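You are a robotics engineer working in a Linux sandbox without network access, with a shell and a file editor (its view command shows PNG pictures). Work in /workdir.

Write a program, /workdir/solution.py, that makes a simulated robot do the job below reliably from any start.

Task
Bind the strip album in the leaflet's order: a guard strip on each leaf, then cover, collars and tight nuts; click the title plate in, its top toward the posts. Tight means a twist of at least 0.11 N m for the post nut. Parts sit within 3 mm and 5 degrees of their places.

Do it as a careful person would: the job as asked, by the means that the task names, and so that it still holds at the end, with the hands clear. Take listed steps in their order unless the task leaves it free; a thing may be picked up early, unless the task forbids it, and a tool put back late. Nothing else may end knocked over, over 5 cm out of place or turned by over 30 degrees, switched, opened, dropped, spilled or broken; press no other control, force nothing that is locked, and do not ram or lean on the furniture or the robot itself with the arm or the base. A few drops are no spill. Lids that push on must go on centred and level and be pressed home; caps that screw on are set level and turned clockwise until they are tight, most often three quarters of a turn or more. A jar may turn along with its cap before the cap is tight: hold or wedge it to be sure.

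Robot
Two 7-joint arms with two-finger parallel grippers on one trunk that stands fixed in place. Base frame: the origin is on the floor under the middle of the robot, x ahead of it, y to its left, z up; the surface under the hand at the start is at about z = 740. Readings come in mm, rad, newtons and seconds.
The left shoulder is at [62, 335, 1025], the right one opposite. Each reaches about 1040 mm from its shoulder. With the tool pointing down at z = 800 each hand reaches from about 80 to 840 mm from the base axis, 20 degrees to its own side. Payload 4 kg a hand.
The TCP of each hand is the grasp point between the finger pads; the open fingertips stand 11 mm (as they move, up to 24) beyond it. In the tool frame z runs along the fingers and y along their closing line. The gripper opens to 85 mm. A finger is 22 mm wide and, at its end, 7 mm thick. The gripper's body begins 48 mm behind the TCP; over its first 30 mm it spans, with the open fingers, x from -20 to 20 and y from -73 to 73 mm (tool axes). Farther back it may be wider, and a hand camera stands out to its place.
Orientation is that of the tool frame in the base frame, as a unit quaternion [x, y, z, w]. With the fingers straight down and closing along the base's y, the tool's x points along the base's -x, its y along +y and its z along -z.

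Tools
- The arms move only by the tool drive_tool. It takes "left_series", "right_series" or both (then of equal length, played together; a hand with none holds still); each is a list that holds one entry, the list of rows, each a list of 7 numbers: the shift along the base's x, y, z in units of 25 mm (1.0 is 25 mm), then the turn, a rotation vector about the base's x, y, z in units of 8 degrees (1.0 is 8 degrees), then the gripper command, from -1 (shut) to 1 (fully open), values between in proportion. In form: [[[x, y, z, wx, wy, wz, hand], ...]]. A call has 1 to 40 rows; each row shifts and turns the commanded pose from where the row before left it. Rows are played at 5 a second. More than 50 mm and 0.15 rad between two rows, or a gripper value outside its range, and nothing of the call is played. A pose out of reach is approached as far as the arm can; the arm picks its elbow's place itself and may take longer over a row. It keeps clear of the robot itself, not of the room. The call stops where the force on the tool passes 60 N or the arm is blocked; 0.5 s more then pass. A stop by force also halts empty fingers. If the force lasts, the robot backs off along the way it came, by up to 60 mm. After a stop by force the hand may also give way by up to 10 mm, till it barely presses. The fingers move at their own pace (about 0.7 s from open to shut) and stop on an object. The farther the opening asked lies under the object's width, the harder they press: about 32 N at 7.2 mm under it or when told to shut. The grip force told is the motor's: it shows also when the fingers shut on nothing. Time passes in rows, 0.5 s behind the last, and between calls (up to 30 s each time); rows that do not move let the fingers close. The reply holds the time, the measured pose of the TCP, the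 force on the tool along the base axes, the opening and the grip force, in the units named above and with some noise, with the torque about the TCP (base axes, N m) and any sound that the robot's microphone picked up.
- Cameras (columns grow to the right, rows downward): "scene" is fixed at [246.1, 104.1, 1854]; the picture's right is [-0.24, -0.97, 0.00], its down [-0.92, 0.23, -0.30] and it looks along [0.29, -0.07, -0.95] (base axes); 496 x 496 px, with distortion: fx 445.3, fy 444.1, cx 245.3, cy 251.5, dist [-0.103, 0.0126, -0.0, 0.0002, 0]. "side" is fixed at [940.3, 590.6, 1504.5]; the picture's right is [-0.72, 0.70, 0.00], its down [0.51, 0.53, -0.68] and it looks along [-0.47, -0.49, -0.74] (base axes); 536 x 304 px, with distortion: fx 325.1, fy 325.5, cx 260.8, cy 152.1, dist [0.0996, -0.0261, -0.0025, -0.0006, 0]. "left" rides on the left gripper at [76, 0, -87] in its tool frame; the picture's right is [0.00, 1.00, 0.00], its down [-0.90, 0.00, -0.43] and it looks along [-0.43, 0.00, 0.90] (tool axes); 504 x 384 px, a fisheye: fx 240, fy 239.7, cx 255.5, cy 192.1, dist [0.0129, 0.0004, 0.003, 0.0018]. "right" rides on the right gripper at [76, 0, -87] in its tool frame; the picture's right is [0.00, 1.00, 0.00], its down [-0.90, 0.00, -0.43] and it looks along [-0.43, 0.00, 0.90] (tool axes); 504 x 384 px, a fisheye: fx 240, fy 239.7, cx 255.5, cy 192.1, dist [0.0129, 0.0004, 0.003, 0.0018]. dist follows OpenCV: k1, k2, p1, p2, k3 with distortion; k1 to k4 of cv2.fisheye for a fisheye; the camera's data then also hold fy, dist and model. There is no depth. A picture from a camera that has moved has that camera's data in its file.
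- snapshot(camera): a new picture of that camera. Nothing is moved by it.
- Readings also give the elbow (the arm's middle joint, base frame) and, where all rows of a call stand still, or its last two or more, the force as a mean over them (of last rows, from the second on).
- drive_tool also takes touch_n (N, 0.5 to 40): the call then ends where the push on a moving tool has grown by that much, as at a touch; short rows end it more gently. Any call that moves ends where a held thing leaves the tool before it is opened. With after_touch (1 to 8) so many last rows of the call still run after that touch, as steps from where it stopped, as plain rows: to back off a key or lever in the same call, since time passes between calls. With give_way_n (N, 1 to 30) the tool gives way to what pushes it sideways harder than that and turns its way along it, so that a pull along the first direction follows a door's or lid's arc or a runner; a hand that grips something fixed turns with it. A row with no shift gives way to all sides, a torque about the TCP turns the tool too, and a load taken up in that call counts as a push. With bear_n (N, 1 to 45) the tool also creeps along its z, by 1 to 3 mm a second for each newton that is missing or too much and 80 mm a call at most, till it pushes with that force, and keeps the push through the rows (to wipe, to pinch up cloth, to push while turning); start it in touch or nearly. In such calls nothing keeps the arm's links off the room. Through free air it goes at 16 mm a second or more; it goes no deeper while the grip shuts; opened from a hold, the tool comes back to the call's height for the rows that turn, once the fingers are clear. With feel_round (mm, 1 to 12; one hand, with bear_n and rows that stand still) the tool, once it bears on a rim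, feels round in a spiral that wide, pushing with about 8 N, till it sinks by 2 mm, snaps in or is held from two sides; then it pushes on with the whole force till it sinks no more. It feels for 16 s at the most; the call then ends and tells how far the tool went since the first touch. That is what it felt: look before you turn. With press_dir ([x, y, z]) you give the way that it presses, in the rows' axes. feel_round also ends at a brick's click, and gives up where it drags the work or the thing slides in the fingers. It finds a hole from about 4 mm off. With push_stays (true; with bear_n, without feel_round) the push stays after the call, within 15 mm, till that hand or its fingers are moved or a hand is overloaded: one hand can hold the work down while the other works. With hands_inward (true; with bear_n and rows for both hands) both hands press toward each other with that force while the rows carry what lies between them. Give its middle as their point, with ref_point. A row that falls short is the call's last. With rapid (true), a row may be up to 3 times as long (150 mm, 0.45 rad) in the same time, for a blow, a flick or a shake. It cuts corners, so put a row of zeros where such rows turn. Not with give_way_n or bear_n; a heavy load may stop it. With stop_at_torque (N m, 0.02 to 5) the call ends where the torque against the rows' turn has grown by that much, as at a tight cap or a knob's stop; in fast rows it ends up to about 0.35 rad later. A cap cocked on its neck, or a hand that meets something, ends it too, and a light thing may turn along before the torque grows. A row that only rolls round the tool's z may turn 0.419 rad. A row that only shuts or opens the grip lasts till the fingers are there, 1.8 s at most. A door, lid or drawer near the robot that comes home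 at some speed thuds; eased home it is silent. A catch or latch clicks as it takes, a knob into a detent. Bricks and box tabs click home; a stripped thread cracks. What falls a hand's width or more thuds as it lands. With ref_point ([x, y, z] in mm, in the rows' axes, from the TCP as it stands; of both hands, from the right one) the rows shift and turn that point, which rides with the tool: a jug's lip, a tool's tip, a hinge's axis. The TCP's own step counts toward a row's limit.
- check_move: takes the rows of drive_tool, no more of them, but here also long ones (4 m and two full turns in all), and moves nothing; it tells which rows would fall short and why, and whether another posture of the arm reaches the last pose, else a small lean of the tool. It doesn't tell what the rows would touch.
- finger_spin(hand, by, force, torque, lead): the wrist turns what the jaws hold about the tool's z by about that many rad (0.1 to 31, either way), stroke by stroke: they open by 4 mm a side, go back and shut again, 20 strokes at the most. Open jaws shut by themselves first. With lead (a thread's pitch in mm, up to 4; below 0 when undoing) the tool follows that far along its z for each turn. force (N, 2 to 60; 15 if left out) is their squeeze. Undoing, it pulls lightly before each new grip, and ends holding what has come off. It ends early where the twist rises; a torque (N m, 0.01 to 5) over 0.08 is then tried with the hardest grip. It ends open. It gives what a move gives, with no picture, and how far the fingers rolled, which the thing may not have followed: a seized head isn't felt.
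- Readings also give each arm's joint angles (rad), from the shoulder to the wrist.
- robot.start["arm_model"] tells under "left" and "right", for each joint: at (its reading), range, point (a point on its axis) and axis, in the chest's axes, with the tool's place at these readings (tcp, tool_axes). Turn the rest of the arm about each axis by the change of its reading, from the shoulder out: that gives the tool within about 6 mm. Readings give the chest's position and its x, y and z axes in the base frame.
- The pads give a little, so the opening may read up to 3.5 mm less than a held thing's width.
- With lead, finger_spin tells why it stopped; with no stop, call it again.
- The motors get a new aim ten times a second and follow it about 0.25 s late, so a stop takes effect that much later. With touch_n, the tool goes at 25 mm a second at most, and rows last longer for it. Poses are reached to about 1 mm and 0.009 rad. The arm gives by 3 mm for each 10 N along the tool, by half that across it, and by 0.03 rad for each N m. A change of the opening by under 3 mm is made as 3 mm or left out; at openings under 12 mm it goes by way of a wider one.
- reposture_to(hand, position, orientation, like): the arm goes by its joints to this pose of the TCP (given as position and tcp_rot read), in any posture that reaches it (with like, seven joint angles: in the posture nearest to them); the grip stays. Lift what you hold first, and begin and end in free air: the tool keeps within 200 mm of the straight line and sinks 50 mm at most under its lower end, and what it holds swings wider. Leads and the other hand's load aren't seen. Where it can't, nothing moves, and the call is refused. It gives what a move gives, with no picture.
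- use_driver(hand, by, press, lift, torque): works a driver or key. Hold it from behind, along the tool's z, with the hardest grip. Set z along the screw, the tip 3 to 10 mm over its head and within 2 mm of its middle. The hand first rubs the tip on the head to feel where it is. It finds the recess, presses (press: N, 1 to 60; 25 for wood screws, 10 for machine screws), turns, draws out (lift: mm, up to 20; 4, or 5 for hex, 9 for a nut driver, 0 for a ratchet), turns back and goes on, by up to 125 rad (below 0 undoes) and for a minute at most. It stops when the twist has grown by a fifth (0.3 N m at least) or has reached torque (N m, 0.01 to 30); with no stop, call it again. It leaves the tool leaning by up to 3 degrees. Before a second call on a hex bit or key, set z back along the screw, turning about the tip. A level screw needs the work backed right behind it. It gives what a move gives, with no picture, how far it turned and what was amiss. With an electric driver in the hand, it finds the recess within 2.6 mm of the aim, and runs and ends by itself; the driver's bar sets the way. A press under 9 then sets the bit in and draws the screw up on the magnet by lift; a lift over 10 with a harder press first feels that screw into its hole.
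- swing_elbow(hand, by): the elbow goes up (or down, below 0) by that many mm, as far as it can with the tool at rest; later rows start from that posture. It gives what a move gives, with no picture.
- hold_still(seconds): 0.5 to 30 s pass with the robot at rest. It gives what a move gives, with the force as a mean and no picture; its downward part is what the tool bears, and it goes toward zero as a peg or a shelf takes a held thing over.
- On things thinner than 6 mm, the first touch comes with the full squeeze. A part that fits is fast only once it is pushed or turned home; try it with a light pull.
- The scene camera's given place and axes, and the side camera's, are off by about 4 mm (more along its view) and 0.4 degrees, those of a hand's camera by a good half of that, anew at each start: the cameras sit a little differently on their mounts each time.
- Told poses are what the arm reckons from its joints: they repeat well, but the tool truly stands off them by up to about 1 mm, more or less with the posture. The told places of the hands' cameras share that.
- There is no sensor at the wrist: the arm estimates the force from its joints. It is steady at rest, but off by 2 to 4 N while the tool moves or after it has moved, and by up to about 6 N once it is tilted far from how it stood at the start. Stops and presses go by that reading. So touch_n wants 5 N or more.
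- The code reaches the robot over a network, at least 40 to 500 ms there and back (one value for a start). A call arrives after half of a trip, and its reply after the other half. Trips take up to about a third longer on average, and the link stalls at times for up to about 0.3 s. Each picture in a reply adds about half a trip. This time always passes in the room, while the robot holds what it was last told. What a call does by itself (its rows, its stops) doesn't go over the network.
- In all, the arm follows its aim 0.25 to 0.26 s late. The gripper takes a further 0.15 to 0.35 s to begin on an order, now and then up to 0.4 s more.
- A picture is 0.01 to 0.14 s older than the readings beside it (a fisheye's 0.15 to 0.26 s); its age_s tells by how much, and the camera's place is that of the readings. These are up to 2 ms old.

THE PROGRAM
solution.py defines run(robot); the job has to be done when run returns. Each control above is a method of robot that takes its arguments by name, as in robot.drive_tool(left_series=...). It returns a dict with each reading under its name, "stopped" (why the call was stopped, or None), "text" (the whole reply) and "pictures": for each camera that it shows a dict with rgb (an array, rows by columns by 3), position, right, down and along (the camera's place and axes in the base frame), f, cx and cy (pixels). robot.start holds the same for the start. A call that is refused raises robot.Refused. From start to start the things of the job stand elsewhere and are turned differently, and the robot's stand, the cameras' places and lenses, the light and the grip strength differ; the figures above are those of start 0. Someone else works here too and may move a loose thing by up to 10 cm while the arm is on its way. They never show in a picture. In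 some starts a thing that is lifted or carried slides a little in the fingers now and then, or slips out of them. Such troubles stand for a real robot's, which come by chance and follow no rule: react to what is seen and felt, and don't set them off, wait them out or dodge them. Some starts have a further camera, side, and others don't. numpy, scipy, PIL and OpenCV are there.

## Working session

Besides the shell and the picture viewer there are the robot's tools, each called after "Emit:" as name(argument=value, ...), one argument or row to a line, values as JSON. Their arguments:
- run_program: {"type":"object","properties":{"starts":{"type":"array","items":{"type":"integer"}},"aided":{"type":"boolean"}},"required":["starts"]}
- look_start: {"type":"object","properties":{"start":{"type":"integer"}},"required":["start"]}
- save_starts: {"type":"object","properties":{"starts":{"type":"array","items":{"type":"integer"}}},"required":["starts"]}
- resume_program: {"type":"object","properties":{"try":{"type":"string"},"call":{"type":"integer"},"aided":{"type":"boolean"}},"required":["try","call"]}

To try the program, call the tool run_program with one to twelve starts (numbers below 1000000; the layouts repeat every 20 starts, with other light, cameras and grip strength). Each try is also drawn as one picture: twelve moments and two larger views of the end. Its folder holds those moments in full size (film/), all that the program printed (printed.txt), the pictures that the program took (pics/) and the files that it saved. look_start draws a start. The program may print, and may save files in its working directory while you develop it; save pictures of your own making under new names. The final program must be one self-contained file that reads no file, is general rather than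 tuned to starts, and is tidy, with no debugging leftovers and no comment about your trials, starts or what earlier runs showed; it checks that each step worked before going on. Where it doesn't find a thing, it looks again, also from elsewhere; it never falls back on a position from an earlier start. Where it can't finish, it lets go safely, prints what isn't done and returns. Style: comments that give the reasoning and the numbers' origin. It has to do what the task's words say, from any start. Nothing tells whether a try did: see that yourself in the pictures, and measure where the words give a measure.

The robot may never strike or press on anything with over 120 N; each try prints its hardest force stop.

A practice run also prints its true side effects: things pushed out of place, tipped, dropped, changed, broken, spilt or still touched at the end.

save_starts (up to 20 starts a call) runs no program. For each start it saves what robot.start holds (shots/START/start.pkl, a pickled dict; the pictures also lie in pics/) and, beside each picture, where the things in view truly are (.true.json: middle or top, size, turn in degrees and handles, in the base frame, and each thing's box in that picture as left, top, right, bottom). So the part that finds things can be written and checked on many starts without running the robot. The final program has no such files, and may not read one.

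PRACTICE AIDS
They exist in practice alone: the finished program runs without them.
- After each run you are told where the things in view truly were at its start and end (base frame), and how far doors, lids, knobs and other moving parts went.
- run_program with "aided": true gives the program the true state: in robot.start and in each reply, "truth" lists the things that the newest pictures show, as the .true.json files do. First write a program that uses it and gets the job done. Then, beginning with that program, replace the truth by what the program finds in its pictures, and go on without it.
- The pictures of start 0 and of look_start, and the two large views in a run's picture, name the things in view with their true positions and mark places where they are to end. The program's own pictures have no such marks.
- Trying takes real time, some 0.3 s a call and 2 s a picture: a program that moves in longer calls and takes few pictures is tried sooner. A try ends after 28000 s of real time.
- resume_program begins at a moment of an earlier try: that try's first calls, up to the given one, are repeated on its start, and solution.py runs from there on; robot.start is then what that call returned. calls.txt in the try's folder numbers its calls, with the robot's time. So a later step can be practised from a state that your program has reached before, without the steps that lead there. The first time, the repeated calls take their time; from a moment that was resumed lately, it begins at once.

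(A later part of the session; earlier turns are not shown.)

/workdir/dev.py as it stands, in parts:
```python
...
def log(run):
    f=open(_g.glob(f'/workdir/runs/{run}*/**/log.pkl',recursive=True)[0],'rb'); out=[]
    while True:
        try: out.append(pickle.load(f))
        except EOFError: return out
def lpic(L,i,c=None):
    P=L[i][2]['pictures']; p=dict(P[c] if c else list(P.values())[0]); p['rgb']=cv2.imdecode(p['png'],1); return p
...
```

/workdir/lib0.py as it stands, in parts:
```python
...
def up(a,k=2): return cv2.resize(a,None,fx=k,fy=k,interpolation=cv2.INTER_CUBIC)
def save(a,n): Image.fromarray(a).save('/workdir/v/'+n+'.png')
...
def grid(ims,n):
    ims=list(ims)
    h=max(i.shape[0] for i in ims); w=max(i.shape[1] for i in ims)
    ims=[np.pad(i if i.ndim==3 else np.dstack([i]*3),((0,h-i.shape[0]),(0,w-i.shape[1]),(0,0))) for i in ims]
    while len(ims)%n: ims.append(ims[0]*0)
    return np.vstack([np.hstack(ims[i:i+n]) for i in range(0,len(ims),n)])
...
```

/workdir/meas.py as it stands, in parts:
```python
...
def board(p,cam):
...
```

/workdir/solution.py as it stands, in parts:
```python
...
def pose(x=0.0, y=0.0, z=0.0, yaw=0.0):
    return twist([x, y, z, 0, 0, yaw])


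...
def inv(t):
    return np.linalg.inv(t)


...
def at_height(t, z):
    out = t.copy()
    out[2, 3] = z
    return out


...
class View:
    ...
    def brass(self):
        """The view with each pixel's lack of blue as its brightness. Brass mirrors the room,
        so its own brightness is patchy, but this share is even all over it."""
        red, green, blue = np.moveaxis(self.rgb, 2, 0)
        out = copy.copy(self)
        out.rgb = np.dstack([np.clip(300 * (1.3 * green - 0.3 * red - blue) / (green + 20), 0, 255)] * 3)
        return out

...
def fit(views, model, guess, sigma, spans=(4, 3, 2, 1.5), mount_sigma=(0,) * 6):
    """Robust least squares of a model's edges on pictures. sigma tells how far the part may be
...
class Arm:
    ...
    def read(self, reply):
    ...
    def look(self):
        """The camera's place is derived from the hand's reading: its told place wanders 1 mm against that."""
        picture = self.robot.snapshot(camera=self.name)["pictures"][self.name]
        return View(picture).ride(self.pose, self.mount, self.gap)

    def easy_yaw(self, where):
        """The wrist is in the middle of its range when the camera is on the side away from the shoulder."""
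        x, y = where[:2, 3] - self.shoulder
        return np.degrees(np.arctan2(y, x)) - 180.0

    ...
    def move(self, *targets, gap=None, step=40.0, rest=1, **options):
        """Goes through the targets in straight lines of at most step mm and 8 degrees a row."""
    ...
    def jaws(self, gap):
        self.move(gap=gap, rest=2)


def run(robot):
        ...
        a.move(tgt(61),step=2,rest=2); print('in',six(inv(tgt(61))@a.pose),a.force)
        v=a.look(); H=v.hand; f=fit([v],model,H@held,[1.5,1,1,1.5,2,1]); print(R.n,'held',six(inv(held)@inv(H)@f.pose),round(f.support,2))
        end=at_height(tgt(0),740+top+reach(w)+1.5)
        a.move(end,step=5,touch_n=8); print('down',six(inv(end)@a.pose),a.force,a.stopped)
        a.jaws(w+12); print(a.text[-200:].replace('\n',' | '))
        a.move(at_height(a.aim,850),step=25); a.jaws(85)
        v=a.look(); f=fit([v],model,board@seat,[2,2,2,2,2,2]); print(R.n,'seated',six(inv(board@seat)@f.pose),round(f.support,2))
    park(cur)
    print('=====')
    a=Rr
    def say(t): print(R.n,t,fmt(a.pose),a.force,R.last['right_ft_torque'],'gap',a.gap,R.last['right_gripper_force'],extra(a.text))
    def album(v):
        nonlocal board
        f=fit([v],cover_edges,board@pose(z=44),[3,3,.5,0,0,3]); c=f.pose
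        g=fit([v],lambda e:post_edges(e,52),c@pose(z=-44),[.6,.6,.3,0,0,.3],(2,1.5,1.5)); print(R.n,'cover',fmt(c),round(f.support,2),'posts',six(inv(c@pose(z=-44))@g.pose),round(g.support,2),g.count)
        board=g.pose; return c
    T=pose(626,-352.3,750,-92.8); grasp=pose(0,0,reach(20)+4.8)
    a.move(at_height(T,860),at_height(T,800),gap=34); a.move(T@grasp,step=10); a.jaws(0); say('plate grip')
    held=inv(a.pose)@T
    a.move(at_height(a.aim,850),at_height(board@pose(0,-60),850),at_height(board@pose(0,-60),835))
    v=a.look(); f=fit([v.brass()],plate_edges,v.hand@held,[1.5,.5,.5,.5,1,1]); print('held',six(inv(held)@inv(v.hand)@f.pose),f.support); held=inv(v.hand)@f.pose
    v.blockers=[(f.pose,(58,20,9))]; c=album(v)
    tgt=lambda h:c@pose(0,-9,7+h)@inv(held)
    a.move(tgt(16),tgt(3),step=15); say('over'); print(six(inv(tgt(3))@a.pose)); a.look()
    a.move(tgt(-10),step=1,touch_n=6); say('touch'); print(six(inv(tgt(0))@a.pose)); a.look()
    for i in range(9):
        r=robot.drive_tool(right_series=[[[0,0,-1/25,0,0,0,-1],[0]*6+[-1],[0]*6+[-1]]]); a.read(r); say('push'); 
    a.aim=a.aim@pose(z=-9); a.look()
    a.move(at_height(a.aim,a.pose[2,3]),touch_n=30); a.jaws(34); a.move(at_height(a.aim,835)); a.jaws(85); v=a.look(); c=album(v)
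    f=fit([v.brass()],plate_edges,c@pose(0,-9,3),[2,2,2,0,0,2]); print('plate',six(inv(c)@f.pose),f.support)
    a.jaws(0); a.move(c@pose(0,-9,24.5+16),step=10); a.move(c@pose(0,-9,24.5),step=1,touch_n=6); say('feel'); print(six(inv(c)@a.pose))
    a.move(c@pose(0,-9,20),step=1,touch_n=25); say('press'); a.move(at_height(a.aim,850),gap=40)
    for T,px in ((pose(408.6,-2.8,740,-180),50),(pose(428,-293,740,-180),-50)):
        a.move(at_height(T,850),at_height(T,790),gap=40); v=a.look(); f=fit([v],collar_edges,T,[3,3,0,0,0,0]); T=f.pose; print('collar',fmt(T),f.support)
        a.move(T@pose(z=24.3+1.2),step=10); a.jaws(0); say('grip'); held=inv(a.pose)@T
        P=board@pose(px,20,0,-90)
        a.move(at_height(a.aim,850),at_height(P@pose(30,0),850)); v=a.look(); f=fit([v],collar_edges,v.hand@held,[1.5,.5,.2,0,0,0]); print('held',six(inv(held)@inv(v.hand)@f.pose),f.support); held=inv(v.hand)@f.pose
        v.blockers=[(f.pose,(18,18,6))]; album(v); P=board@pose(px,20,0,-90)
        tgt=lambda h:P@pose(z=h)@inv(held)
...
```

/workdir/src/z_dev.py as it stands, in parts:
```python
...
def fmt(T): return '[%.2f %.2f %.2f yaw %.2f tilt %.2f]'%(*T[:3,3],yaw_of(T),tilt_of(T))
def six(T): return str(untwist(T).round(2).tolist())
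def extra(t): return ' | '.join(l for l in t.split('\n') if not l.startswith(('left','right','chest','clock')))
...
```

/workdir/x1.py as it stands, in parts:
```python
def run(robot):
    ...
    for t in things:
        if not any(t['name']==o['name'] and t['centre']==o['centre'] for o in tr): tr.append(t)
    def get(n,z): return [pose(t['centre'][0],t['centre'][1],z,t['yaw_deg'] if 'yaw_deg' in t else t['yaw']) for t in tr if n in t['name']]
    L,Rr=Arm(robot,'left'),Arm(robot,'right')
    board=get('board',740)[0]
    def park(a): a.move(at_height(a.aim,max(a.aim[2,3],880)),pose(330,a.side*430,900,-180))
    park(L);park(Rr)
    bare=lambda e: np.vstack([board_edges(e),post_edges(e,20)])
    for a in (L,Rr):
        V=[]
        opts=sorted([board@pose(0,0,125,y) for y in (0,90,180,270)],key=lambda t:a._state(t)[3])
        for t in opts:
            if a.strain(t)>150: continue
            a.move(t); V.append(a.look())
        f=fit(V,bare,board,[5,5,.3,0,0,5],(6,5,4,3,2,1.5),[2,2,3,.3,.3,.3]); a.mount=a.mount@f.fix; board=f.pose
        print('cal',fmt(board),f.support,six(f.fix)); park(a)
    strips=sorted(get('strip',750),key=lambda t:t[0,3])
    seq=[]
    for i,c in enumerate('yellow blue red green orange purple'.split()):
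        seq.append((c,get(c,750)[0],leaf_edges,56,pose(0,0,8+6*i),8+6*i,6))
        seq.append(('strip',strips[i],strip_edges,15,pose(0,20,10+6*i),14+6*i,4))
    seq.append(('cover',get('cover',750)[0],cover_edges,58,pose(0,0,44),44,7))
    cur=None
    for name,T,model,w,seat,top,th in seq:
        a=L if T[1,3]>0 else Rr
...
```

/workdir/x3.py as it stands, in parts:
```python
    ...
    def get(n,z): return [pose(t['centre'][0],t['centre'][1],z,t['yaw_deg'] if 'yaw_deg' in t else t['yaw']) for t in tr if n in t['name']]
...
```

```bash
cd /workdir; sed -n '/ press /,$p' runs/010*/printed.txt
```

```text
274 press [579.80 38.60 819.30 yaw -84.00 tilt 0.41] [-4.3 -4.8 21. ] [0.05, 0.18, 0.15] gap 0.0 20.1 heard: snap
collar [408.08 -3.04 740.00 yaw -180.00 tilt 0.00] 0.9375
279 grip [407.80 -3.60 765.20 yaw -179.89 tilt 0.11] [-1.8  0.   1.9] [0.04, -0.22, 0.19] gap 17.9 29.8 
held [-0.16, 0.34, 0.0, -0.0, -0.0, 0.0] 0.8888888888888888
281 cover [587.68 39.66 783.76 yaw -84.06 tilt 0.00] 0.82 posts [0.07, -0.23, -0.11, 0.0, 0.0, 0.15] 0.75 36
[-0.42, -0.45, -0.14, 0.11, 0.11, -0.13]
284 down [613.00 -7.80 823.90 yaw -173.93 tilt 0.16] [-0.2 -0.5  1.4] [0.04, 0.04, 0.21] gap 17.9 29.6 stopped in row 11 (right hand): the force on the tool changed by as much as was asked; the commanded pose now lies on the row's line, as far along as the tool got
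[-0.8, -0.4, 8.06, 0.12, 0.22, -0.13]
288 cover [587.46 39.79 783.52 yaw -84.13 tilt 0.00] 0.73 posts [0.3, -0.49, -0.04, 0.0, 0.0, 0.09] 0.75 36
collar [427.66 -292.31 740.00 yaw -180.00 tilt 0.00] 0.9375
292 grip [427.80 -291.60 765.40 yaw -179.77 tilt 0.26] [-1.1  0.5  2. ] [0.07, -0.27, 0.29] gap 17.5 30.2 
held [-0.13, -0.9, -0.0, 0.0, -0.0, -0.0] 0.9714285714285714
294 cover [587.40 39.78 783.90 yaw -84.07 tilt 0.00] 0.81 posts [0.15, 0.15, 0.04, 0.0, 0.0, 0.04] 0.67 36
[0.01, -0.64, 0.26, -0.12, 0.02, -0.24]
297 down [602.60 91.40 817.70 yaw -174.04 tilt 0.36] [1.5 0.4 0.2] [0.07, 0.18, 0.37] gap 17.5 29.6 
[-0.33, -0.11, 1.36, -0.12, 0.02, -0.24]
301 cover [587.84 39.61 783.23 yaw -84.00 tilt 0.00] 0.77 posts [-0.07, -0.19, 0.0, 0.0, 0.0, 0.02] 0.81 36
nut [496.09 42.70 740.00 yaw -180.00 tilt 0.00] 0.775
305 grip [496.30 43.50 765.30 yaw -179.89 tilt 0.26] [0.6 0.  1.1] [0.12, 0.15, 0.28] gap 20.5 30.0 
held [-0.46, -0.32, -0.03, -0.0, 0.0, 0.0] 0.8333333333333334
307 cover [587.66 39.60 783.18 yaw -84.03 tilt 0.00] 0.74 posts [0.22, -0.14, -0.04, 0.0, 0.0, -0.02] 0.75 36
[-0.14, 0.27, -0.17, -0.01, -0.01, 0.0]
310 down [612.70 -7.90 828.70 yaw -173.93 tilt 0.26] [ 0.  -0.3  1.7] [0.07, 0.03, 0.17] gap 20.5 30.3 stopped in row 10 (right hand): the force on the tool changed by as much as was asked; the commanded pose now lies on the row's line, as far along as the tool got
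[-0.33, 0.11, 7.23, -0.01, -0.01, 0.0]
312 spin [614.80 -7.60 826.40 yaw 38.43 tilt 0.77] [-1.2 -0.2  0. ] [0.0, -0.14, 0.12] gap 31.5 0.1 fingers rolled: 12.008 | strokes: 5
313 cover [587.73 38.98 783.46 yaw -84.26 tilt 0.00] 0.5 posts [-0.29, 0.24, 0.07, 0.0, 0.0, 0.08] 0.56 18
314 spin [611.90 -9.70 824.10 yaw 70.78 tilt 0.70] [0.1 1.1 1.6] [-0.13, 0.09, 0.1] gap 31.5 0.0 fingers rolled: 12.008 | strokes: 5
315 cover [589.02 40.17 783.76 yaw -86.17 tilt 0.00] 0.91 posts [0.15, -0.2, -0.04, 0.0, 0.0, -0.06] 0.39 18
316 spin [612.60 -9.40 822.90 yaw 102.59 tilt 1.24] [0.  0.7 0.9] [-0.09, 0.05, 0.16] gap 31.5 0.0 fingers rolled: 12.008 | strokes: 5
317 cover [589.67 40.09 783.93 yaw -86.08 tilt 0.00] 0.76 posts [0.2, -0.09, -0.05, 0.0, 0.0, -0.11] 0.53 32
318 spin [612.40 -8.90 822.90 yaw -113.25 tilt 1.06] [ 1.3  0.9 -0.2] [0.01, 0.1, 0.1] gap 31.5 0.0 fingers rolled: 1.658 | strokes: 3 | stopped: the twist at the wrist rose to the torque asked for
319 cover [587.69 39.52 783.66 yaw -84.96 tilt 0.00] 0.78 posts [0.38, -0.4, 0.07, 0.0, 0.0, -0.13] 0.65 37
```

```bash
cd /workdir && python - <<'EOF'
from dev import *
L=log('010')
for i in (310,311,312,314,316,318,319):
    r=L[i][2]; print(i,r.get('clock'),r.get('right_joint angles'),r['stopped'],[ (t['name'],t['centre'],t['yaw'],t['tilt'],t['foot_top_z']) for t in r['truth'] if ('nut' in t['name'] or 'collar' in t['name']) and t['centre'][1]<20])
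print(L[318][2].keys())
print([ (i,L[i][2].get('clock')) for i in range(246,312) if L[i][2].get('clock')])
save(grid([up(lpic(L,i)['rgb'][60:340,100:420],1.5) for i in (251,253,270,281,283,288,301,307,311,313,317,319)],4),'a')
EOF
```

```text
310 489.1 [0.675, 0.995, 0.37, 0.99, -0.332, 1.211, -0.239] stopped in row 10 (right hand): the force on the tool changed by as much as was asked; the commanded pose now lies on the row's line, as far along as the tool got [('post collar', [613.0, -9.0, 794.0], -97.0, 0, [791.0, 797.0])]
311 None None None [('post collar', [613.0, -9.0, 794.0], -97.0, 0, [791.0, 797.0])]
312 537.6 [0.75, 1.037, 0.586, 0.976, -0.529, 1.269, -2.716] None [('post collar', [613.0, -9.0, 794.0], -97.0, 0, [791.0, 797.0])]
314 595.1 [0.695, 1.004, 0.431, 1.007, -0.4, 1.208, -2.208] None [('post collar', [612.0, -10.0, 794.0], -99.0, 0, [791.0, 797.0]), ('post nut', [612.0, -10.0, 806.0], -63.0, 0, [800.0, 811.0])]
316 652.4 [0.639, 0.988, 0.298, 1.011, -0.291, 1.176, -1.707] None [('post collar', [613.0, -10.0, 794.0], -99.0, 0, [791.0, 797.0]), ('post nut', [613.0, -10.0, 804.0], -31.0, 0, [799.0, 810.0])]
318 677.3 [0.41, 1.002, -0.258, 0.993, 0.216, 1.168, 0.525] the twist at the wrist rose to the torque asked for [('post collar', [612.0, -9.0, 794.0], -98.0, 0, [791.0, 797.0])]
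319 None None None [('post collar', [612.0, -9.0, 794.0], -98.0, 0, [791.0, 797.0])]
dict_keys(['stopped', 'text', 'clock', 'left_position', 'left_tcp_rot', 'left_force', 'left_mean force', 'left_ft_torque', 'left_finger_gap', 'left_gripper_force', 'left_joint angles', 'left_elbow', 'right_position', 'right_tcp_rot', 'right_force', 'right_mean force', 'right_ft_torque', 'right_finger_gap', 'right_gripper_force', 'right_joint angles', 'right_elbow', 'chest position', 'chest axes', 'fingers rolled', 'strokes', 'truth', 'pictures'])
[(246, 389.1), (247, 395.0), (248, 396.4), (249, 398.1), (250, 401.6), (252, 403.7), (254, 406.8), (256, 408.3), (257, 409.6), (258, 410.9), (259, 412.1), (260, 413.4), (261, 414.7), (262, 415.9), (263, 417.2), (264, 418.5), (266, 419.9), (267, 421.2), (268, 422.3), (269, 424.1), (271, 426.5), (272, 427.8), (273, 430.5), (274, 434.8), (275, 436.1), (276, 439.9), (278, 441.6), (279, 443.3), (280, 445.8), (282, 447.9), (284, 451.2), (285, 452.6), (286, 453.7), (287, 455.6), (289, 458.9), (291, 460.8), (292, 462.3), (293, 466.0), (295, 468.1), (297, 471.7), (298, 473.1), (299, 474.4), (300, 476.2), (302, 478.4), (304, 480.2), (305, 481.9), (306, 483.9), (308, 486.1), (310, 489.1)]
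```

View /workdir/v/a.png

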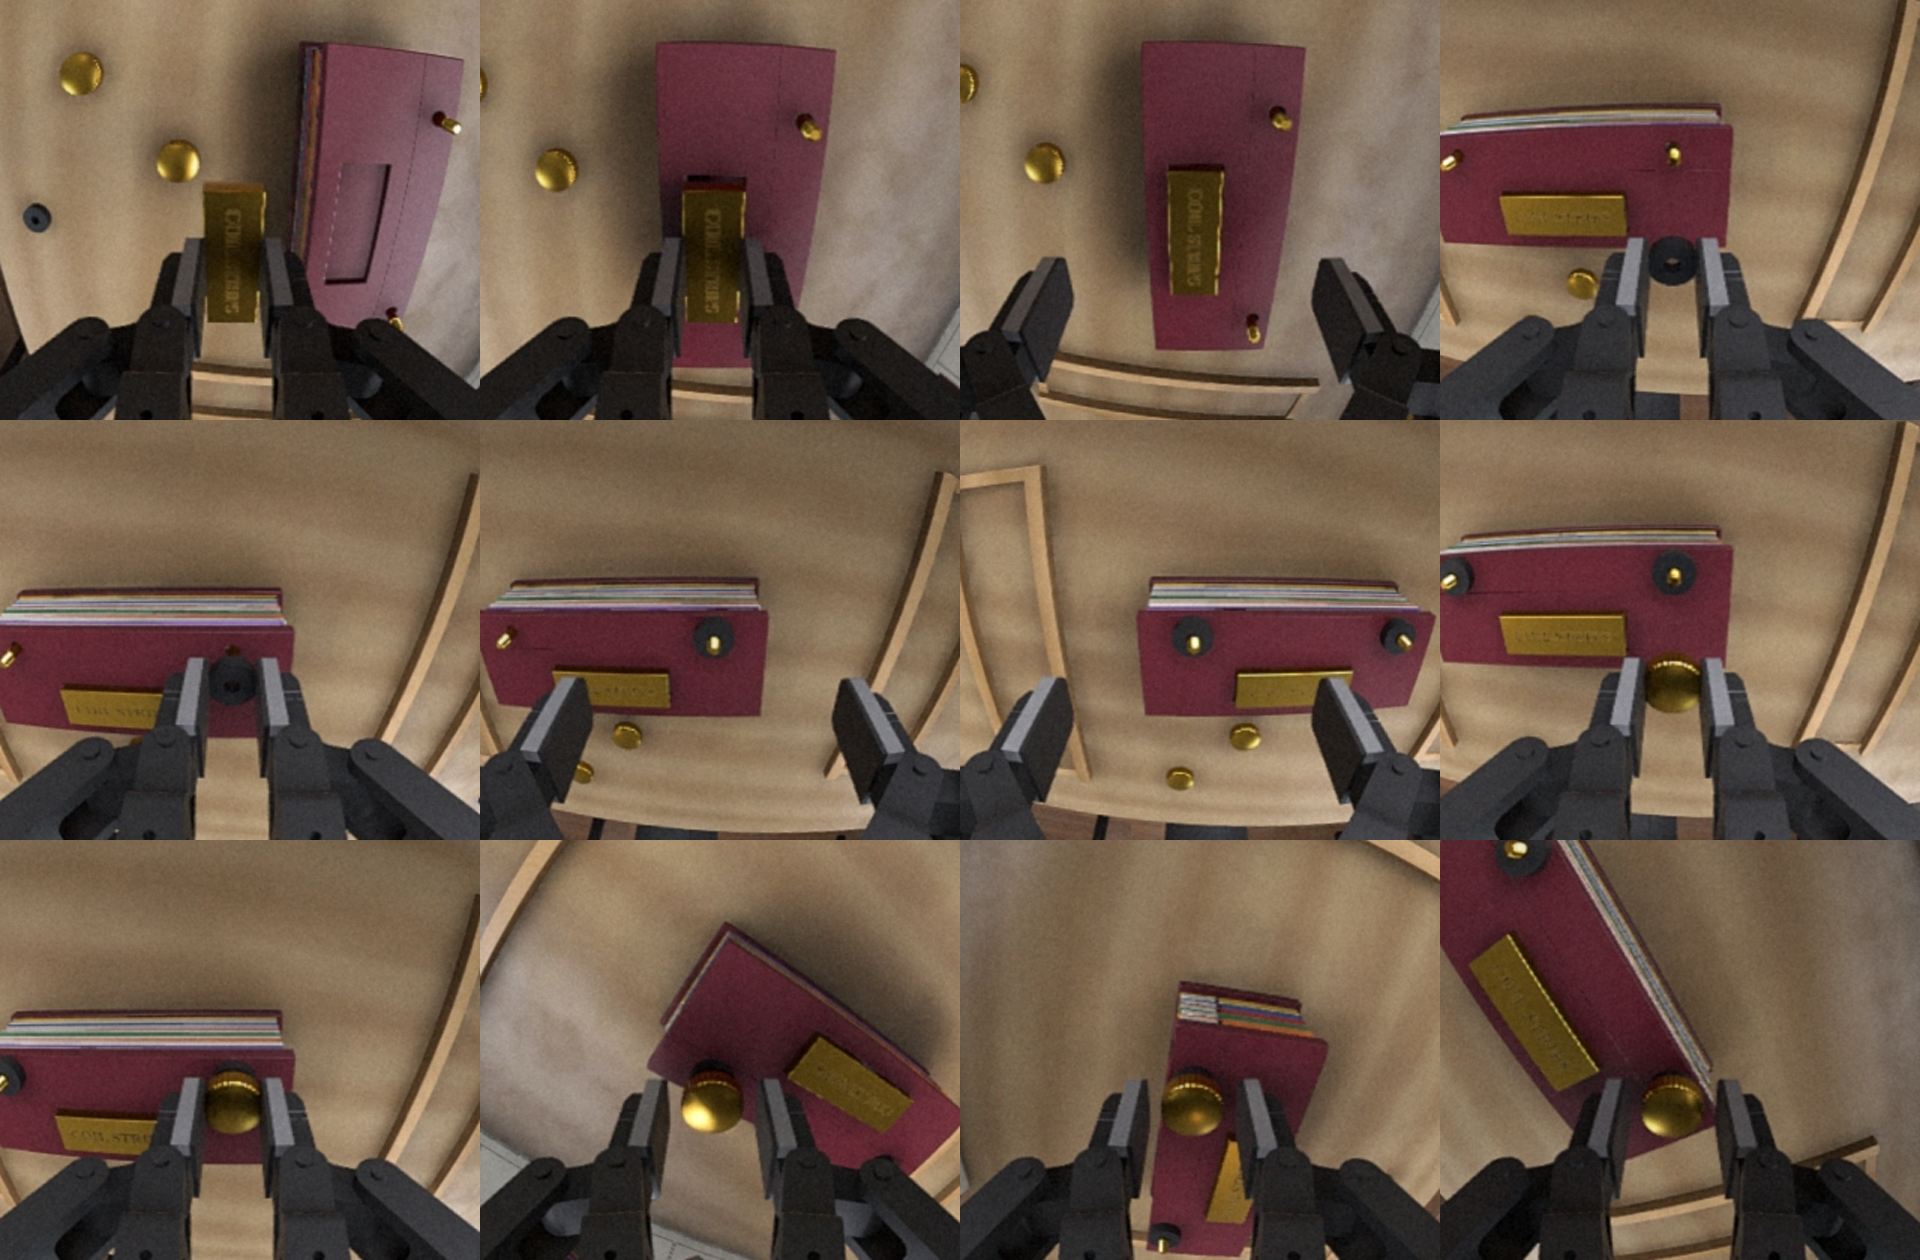

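```bash
cd /workdir && python - <<'EOF'
s=open('x1.py').read()
s=s[:s.index("    strips=sorted")].replace("for a in (L,Rr):","for a in (Rr,):").replace("six(f.fix)); park(a)","six(f.fix))")
s+='''
    print('=====')
    def say(t):
        tt=[(o['name'][:9],o['centre'],o['yaw'],o['tilt'],o['foot_top_z']) for o in R.last['truth'] if 'board' in o['name'] or ('nut' in o['name'] and o['centre'][2]>760)]
        print(R.n,t,fmt(a.pose),a.force,R.last['right_ft_torque'],'gap',a.gap,R.last['right_gripper_force'],extra(a.text)[:70],R.last['clock'],tt)
    T=pose(496.5,43,740,-180)
    a.move(at_height(T,865),at_height(T,790),gap=40); v=a.look(); f=fit([v.brass()],nut_edges,T,[3,3,0,0,0,0]); T=f.pose; print('nut',fmt(T),f.support)
    a.move(T@pose(z=24.2+1.5),step=10); a.jaws(0); say('grip'); held=pose(z=740-a.pose[2,3])
    P=board@pose(50,20); P=pose(*P[:3,3],a.easy_yaw(P)+138)
    tgt=lambda h:P@pose(z=h)@inv(held)
    a.move(at_height(a.aim,850),tgt(85),tgt(69))
    a.move(tgt(55),step=1,touch_n=6); say('down'); print(six(inv(tgt(57))@a.pose))
    def rows(r,**kw): a.read(robot.drive_tool(right_series=[[[0.,0.,dz/25,0.,0.,w/8,g/42.5-1] for dz,w,g in r]],**kw))
    G=17.5
    for k in range(14):
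        if k: rows([(2.4,0,G),(0,0,30)]+[(0,23,30)]*12+[(0,0,G)]); say('back')
        rows([(-3,0,G),(0,-23,G)]); say(' t')
        for n in ((1,2,2,2,2,2) if k in(1,) or k>6 else (11,)):
            rows([(0,-23,G)]*n); say(' t')
        b=[o for o in R.last['truth'] if 'board' in o['name']]
        if b and abs(b[0]['yaw']+83)>20: break
    a.look()
'''
s=s.replace("            rows([(0,-23,G)]*n); say(' t')\n","            rows([(0,-23,G)]*n); say(' t')\n            b=[o for o in R.last['truth'] if 'board' in o['name']]\n            if b and abs(b[0]['yaw']+83)>12: break\n").replace("+83)>20","+83)>12")
s+='''
    rows([(0,0,0)]); say('hard')
    rows([(-3,0,0)]*4); say('press')
    for i in range(14): rows([(0,-3,0),(0,0,0)]); say(' t')
    a.look()
'''
open('x4.py','w').write(s)
EOF
cat src/[a-e]_*.py x4.py src/z_dev.py > solution.py
```

```text
(no output)
```

Emit:
run_program(
  starts=[13,33,53],
  aided=true,
)

```text
start 13: the program ran to its end; ended at 166 s after 69 calls; force stops 0; side effects: sa nut1 is still touched; picture: runs/011_start13/film.png
truly, at the start (base frame, mm): album back board middle [589.0, 38.0, 773.0], turned -83.0 degrees; yellow album leaf middle [672.0, -163.0, 753.0], turned -93.0 degrees; guard strip middle [421.0, 377.0, 752.0], turned -90.0 degrees; blue album leaf middle [460.0, 198.0, 753.0], turned -85.0 degrees; guard strip middle [466.0, 376.0, 752.0], turned -90.0 degrees; red album leaf middle [585.0, -159.0, 753.0], turned -93.0 degrees; guard strip middle [511.0, 376.0, 752.0], turned -90.0 degrees; green album leaf middle [634.0, 213.0, 753.0], turned -85.0 degrees; guard strip middle [556.0, 376.0, 752.0], turned -90.0 degrees; orange album leaf middle [498.0, -155.0, 753.0], turned -93.0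 degrees; guard strip middle [601.0, 376.0, 752.0], turned -90.0 degrees; purple album leaf middle [547.0, 205.0, 753.0], turned -85.0 degrees; guard strip middle [646.0, 376.0, 752.0], turned -90.0 degrees; album cover middle [711.0, -356.0, 753.0], turned -93.0 degrees; post collar middle [409.0, -3.0, 743.0], turned -115.0 degrees; post collar middle [428.0, -293.0, 743.0], turned -72.0 degrees
truly, at the end (base frame, mm): album back board middle [633.0, 42.0, 773.0], turned -132.0 degrees; yellow album leaf middle [672.0, -163.0, 753.0], turned -93.0 degrees; guard strip middle [421.0, 377.0, 752.0], turned -90.0 degrees; blue album leaf middle [460.0, 198.0, 753.0], turned -85.0 degrees; guard strip middle [466.0, 376.0, 752.0], turned -90.0 degrees; red album leaf middle [585.0, -159.0, 753.0], turned -93.0 degrees; guard strip middle [511.0, 376.0, 752.0], turned -90.0 degrees; green album leaf middle [634.0, 213.0, 753.0], turned -85.0 degrees; guard strip middle [556.0, 376.0, 752.0], turned -90.0 degrees; orange album leaf middle [498.0, -155.0, 753.0], turned -93.0 degrees; guard strip middle [601.0, 376.0, 752.0], turned -90.0 degrees; purple album leaf middle [547.0, 205.0, 753.0], turned -85.0 degrees; guard strip middle [646.0, 376.0, 752.0], turned -90.0 degrees; album cover middle [711.0, -356.0, 753.0], turned -93.0 degrees; post collar middle [409.0, -3.0, 743.0], turned -115.0 degrees; post collar middle [428.0, -293.0, 743.0], turned -72.0 degrees
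9] gap 20.5 28.7  150.5 [('album bac', [632.0, 41.0, 773.0], -132.0, 0, [740.0, 806.0])]
55  t [613.70 -8.80 818.70 yaw -106.26 tilt 0.32] [-4.4 -3.2 14.3] [-0.13, 0.16, 0.23] gap 20.5 28.6  151.6 [('album bac', [632.0, 41.0, 773.0], -132.0, 0, [740.0, 805.0])]
56  t [614.10 -8.70 818.20 yaw -109.22 tilt 0.41] [-3.5 -2.7 12.5] [0.03, 0.1, 0.28] gap 20.5 28.4  152.6 [('album bac', [633.0, 41.0, 773.0], -132.0, 0, [740.0, 806.0])]
57  t [614.30 -8.70 818.10 yaw -112.18 tilt 0.36] [-3.  -2.4 11.1] [0.0, 0.0, 0.27] gap 20.5 28.8  153.7 [('album bac', [633.0, 41.0, 773.0], -132.0, 0, [740.0, 806.0])]
58  t [614.40 -8.50 817.90 yaw -115.07 tilt 0.32] [-3.5 -1.3 10.9] [-0.18, 0.03, 0.3] gap 20.5 28.3  154.8 [('album bac', [633.0, 41.0, 773.0], -132.0, 0, [740.0, 806.0])]
59  t [614.50 -8.10 817.20 yaw -118.15 tilt 0.46] [-4.6 -1.9 10.8] [-0.08, -0.14, 0.35] gap 20.5 28.8  155.8 [('album bac', [633.0, 42.0, 773.0], -132.0, 0, [740.0, 806.0])]
60  t [614.60 -8.00 816.80 yaw -121.33 tilt 0.41] [ 0.1 -1.6 10.9] [0.01, 0.12, 0.29] gap 20.5 29.1  156.9 [('album bac', [633.0, 42.0, 773.0], -132.0, 0, [740.0, 806.0])]
61  t [614.60 -7.80 816.60 yaw -124.05 tilt 0.26] [ 0.  -1.9 11.2] [0.05, -0.09, 0.32] gap 20.9 29.1  157.9 [('album bac', [633.0, 42.0, 773.0], -132.0, 0, [740.0, 806.0])]
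62  t [614.60 -7.90 816.30 yaw -127.13 tilt 0.62] [0.4 1.  7.5] [-0.19, -0.04, 0.21] gap 20.5 28.7  159.0 [('album bac', [633.0, 42.0, 773.0], -132.0, 0, [740.0, 806.0])]
63  t [614.90 -8.00 815.80 yaw -129.95 tilt 0.36] [-0.4 -0.3  7.4] [0.16, -0.06, 0.25] gap 20.5 28.7  160.1 [('album bac', [633.0, 42.0, 773.0], -132.0, 0, [740.0, 806.0])]
64  t [614.90 -8.00 815.40 yaw -133.23 tilt 0.26] [-0.4 -0.4  8.1] [0.27, -0.14, 0.22] gap 20.5 28.0  161.2 [('album bac', [633.0, 42.0, 773.0], -132.0, 0, [740.0, 806.0])]
65  t [614.80 -8.10 815.10 yaw -136.42 tilt 0.34] [-1.2 -0.1  8.6] [0.11, -0.19, 0.21] gap 20.5 28.7  162.2 [('album bac', [633.0, 42.0, 773.0], -132.0, 0, [740.0, 806.0])]
66  t [614.70 -8.20 814.80 yaw -139.25 tilt 0.26] [0.4 1.1 6.4] [0.04, -0.12, 0.23] gap 20.1 28.7  163.3 [('album bac', [633.0, 42.0, 773.0], -132.0, 0, [740.0, 806.0])]
67  t [614.70 -8.20 814.60 yaw -142.19 tilt 0.34] [-0.3  0.6  9.1] [-0.1, -0.06, 0.36] gap 20.1 28.0  164.3 [('album bac', [633.0, 42.0, 773.0], -132.0, 0, [740.0, 805.0])]
68  t [614.90 -8.00 814.60 yaw -144.83 tilt 0.51] [-0.8  0.   8.7] [-0.27, -0.1, 0.34] gap 20.5 28.4  165.4 [('album bac', [633.0, 42.0, 773.0], -132.0, 0, [740.0, 806.0])]

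start 33: the program ran to its end; ended at 86 s after 42 calls; force stops 0; side effects: sa nut1 is still touched; picture: runs/011_start33/film.png
truly, at the start (base frame, mm): album back board middle [589.0, 38.0, 773.0], turned -83.0 degrees; yellow album leaf middle [672.0, -163.0, 753.0], turned -93.0 degrees; guard strip middle [421.0, 377.0, 752.0], turned -90.0 degrees; blue album leaf middle [460.0, 198.0, 753.0], turned -85.0 degrees; guard strip middle [466.0, 376.0, 752.0], turned -90.0 degrees; red album leaf middle [585.0, -159.0, 753.0], turned -93.0 degrees; guard strip middle [511.0, 376.0, 752.0], turned -90.0 degrees; green album leaf middle [634.0, 213.0, 753.0], turned -85.0 degrees; guard strip middle [556.0, 376.0, 752.0], turned -90.0 degrees; orange album leaf middle [498.0, -155.0, 753.0], turned -93.0 degrees; guard strip middle [601.0, 376.0, 752.0], turned -90.0 degrees; purple album leaf middle [547.0, 205.0, 753.0], turned -85.0 degrees; guard strip middle [646.0, 376.0, 752.0], turned -90.0 degrees; album cover middle [711.0, -356.0, 753.0], turned -93.0 degrees; post collar middle [409.0, -3.0, 743.0], turned -115.0 degrees; post collar middle [428.0, -293.0, 743.0], turned -72.0 degrees
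truly, at the end (base frame, mm): album back board middle [599.0, 42.0, 773.0], turned -95.0 degrees; yellow album leaf middle [672.0, -163.0, 753.0], turned -93.0 degrees; guard strip middle [421.0, 377.0, 752.0], turned -90.0 degrees; blue album leaf middle [460.0, 198.0, 753.0], turned -85.0 degrees; guard strip middle [466.0, 376.0, 752.0], turned -90.0 degrees; red album leaf middle [585.0, -159.0, 753.0], turned -93.0 degrees; guard strip middle [511.0, 376.0, 752.0], turned -90.0 degrees; green album leaf middle [634.0, 213.0, 753.0], turned -85.0 degrees; guard strip middle [556.0, 376.0, 752.0], turned -90.0 degrees; orange album leaf middle [498.0, -155.0, 753.0], turned -93.0 degrees; guard strip middle [601.0, 376.0, 752.0], turned -90.0 degrees; purple album leaf middle [547.0, 205.0, 753.0], turned -85.0 degrees; guard strip middle [646.0, 376.0, 752.0], turned -90.0 degrees; album cover middle [711.0, -356.0, 753.0], turned -93.0 degrees; post collar middle [409.0, -3.0, 743.0], turned -115.0 degrees; post collar middle [428.0, -293.0, 743.0], turned -72.0 degrees
 72.18 tilt 0.36] [-2.4 -0.2 20.3] [-0.14, 0.24, 0.04] gap 20.5 40.4  67.7 [('album bac', [598.0, 41.0, 773.0], -96.0, 0, [740.0, 806.0])]
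28  t [613.10 -10.10 828.20 yaw 69.48 tilt 0.23] [-1.1 -0.1 20. ] [0.05, 0.26, -0.01] gap 20.5 40.2  69.0 [('album bac', [598.0, 41.0, 773.0], -96.0, 0, [740.0, 806.0])]
29  t [613.30 -10.10 828.10 yaw 66.49 tilt 0.51] [-2.   0.5 20.3] [-0.1, 0.13, -0.05] gap 20.5 40.8  70.3 [('album bac', [598.0, 41.0, 773.0], -96.0, 0, [740.0, 806.0])]
30  t [613.50 -10.00 828.00 yaw 63.60 tilt 0.36] [-2.5  0.1 19.4] [-0.15, 0.21, -0.11] gap 20.5 40.4  71.6 [('album bac', [598.0, 41.0, 773.0], -95.0, 0, [740.0, 806.0])]
31  t [613.60 -9.70 827.90 yaw 60.26 tilt 0.49] [-2.2 -0.3 19.5] [-0.16, 0.06, -0.09] gap 20.5 40.2  72.8 [('album bac', [598.0, 41.0, 773.0], -95.0, 0, [740.0, 806.0])]
32  t [613.90 -9.70 827.90 yaw 57.39 tilt 0.26] [-3.   0.3 19.8] [0.04, 0.1, 0.02] gap 20.5 40.2  74.0 [('album bac', [598.0, 41.0, 773.0], -95.0, 0, [740.0, 806.0])]
33  t [613.90 -9.80 827.80 yaw 54.51 tilt 0.69] [ 0.4  1.4 18.7] [0.03, 0.25, -0.05] gap 20.5 41.2  75.3 [('album bac', [599.0, 41.0, 773.0], -95.0, 0, [740.0, 806.0])]
34  t [613.80 -9.80 827.80 yaw 51.44 tilt 0.69] [ 0.3  0.8 18.2] [-0.01, 0.1, 0.15] gap 20.5 40.4  76.5 [('album bac', [599.0, 42.0, 773.0], -95.0, 0, [740.0, 806.0])]
35  t [613.90 -9.70 827.80 yaw 48.16 tilt 0.47] [ 0.9 -0.1 18. ] [0.09, 0.2, -0.05] gap 20.5 40.3  77.7 [('album bac', [599.0, 42.0, 773.0], -95.0, 0, [740.0, 806.0])]
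36  t [614.00 -9.70 827.80 yaw 45.54 tilt 0.57] [ 0.3  0.9 17.6] [0.02, 0.0, 0.02] gap 20.5 40.0  79.0 [('album bac', [599.0, 42.0, 773.0], -95.0, 0, [740.0, 806.0])]
37  t [614.00 -9.70 827.80 yaw 42.45 tilt 0.57] [-0.6  0.9 18.4] [0.09, 0.09, -0.13] gap 20.5 40.2  80.3 [('album bac', [599.0, 42.0, 773.0], -95.0, 0, [740.0, 806.0])]
38  t [614.00 -9.70 827.80 yaw 39.26 tilt 0.58] [ 0.7  0.  17.3] [0.02, -0.01, 0.05] gap 20.5 40.0  81.5 [('album bac', [599.0, 42.0, 773.0], -95.0, 0, [740.0, 806.0])]
39  t [614.10 -9.60 827.80 yaw 36.25 tilt 0.57] [ 0.8 -0.9 18. ] [0.1, 0.1, -0.13] gap 20.5 40.3  82.8 [('album bac', [599.0, 42.0, 773.0], -95.0, 0, [740.0, 806.0])]
40  t [614.10 -9.60 827.70 yaw 33.35 tilt 0.58] [ 1.6  0.  17.9] [0.01, 0.04, 0.07] gap 20.5 40.0  84.0 [('album bac', [599.0, 42.0, 773.0], -95.0, 0, [740.0, 806.0])]
41  t [614.10 -9.70 827.70 yaw 30.38 tilt 0.69] [ 0.6  0.6 17. ] [-0.06, 0.04, 0.1] gap 20.5 39.8  85.3 [('album bac', [599.0, 42.0, 773.0], -95.0, 0, [740.0, 806.0])]

start 53: the program crashed; ended at 3 s after 2 calls; force stops 0; side effects: none; picture: runs/011_start53/film.png
truly, at the start (base frame, mm): album back board middle [589.0, 38.0, 773.0], turned -83.0 degrees; yellow album leaf middle [672.0, -163.0, 753.0], turned -93.0 degrees; guard strip middle [421.0, 377.0, 752.0], turned -90.0 degrees; blue album leaf middle [460.0, 198.0, 753.0], turned -85.0 degrees; guard strip middle [466.0, 376.0, 752.0], turned -90.0 degrees; red album leaf middle [585.0, -159.0, 753.0], turned -93.0 degrees; guard strip middle [511.0, 376.0, 752.0], turned -90.0 degrees; green album leaf middle [634.0, 213.0, 753.0], turned -85.0 degrees; guard strip middle [556.0, 376.0, 752.0], turned -90.0 degrees; orange album leaf middle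 [498.0, -155.0, 753.0], turned -93.0 degrees; guard strip middle [601.0, 376.0, 752.0], turned -90.0 degrees; purple album leaf middle [547.0, 205.0, 753.0], turned -85.0 degrees; guard strip middle [646.0, 376.0, 752.0], turned -90.0 degrees; album cover middle [711.0, -356.0, 753.0], turned -93.0 degrees; post collar middle [409.0, -3.0, 743.0], turned -115.0 degrees; post collar middle [428.0, -293.0, 743.0], turned -72.0 degrees
truly, at the end (base frame, mm): album back board middle [589.0, 38.0, 773.0], turned -83.0 degrees; yellow album leaf middle [672.0, -163.0, 753.0], turned -93.0 degrees; guard strip middle [421.0, 377.0, 752.0], turned -90.0 degrees; blue album leaf middle [460.0, 198.0, 753.0], turned -85.0 degrees; guard strip middle [466.0, 376.0, 752.0], turned -90.0 degrees; red album leaf middle [585.0, -159.0, 753.0], turned -93.0 degrees; guard strip middle [511.0, 376.0, 752.0], turned -90.0 degrees; green album leaf middle [634.0, 213.0, 753.0], turned -85.0 degrees; guard strip middle [556.0, 376.0, 752.0], turned -90.0 degrees; orange album leaf middle [498.0, -155.0, 753.0], turned -93.0 degrees; guard strip middle [601.0, 376.0, 752.0], turned -90.0 degrees; purple album leaf middle [547.0, 205.0, 753.0], turned -85.0 degrees; guard strip middle [646.0, 376.0, 752.0], turned -90.0 degrees; album cover middle [711.0, -356.0, 753.0], turned -93.0 degrees; post collar middle [409.0, -3.0, 743.0], turned -115.0 degrees; post collar middle [428.0, -293.0, 743.0], turned -72.0 degrees
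Traceback (most recent call last):
  File "solution.py", line 547, in run
    R=_Rec(robot); _run(R)
                   ~~~~^^^
  File "solution.py", line 473, in run
    park(L);park(Rr)
    ~~~~^^^
  File "solution.py", line 472, in park
    def park(a): a.move(at_height(a.aim,max(a.aim[2,3],880)),pose(330,a.side*430,900,-180))
                 ~~~~~~^^^^^^^^^^^^^^^^^^^^^^^^^^^^^^^^^^^^^^^^^^^^^^^^^^^^^^^^^^^^^^^^^^^^
  File "solution.py", line 457, in move
    raise Trouble(f"the {self.name} arm did not get there ({self.stopped or 'fell short'})")
<run_path>.Trouble: the left arm did not get there (fell short)
```

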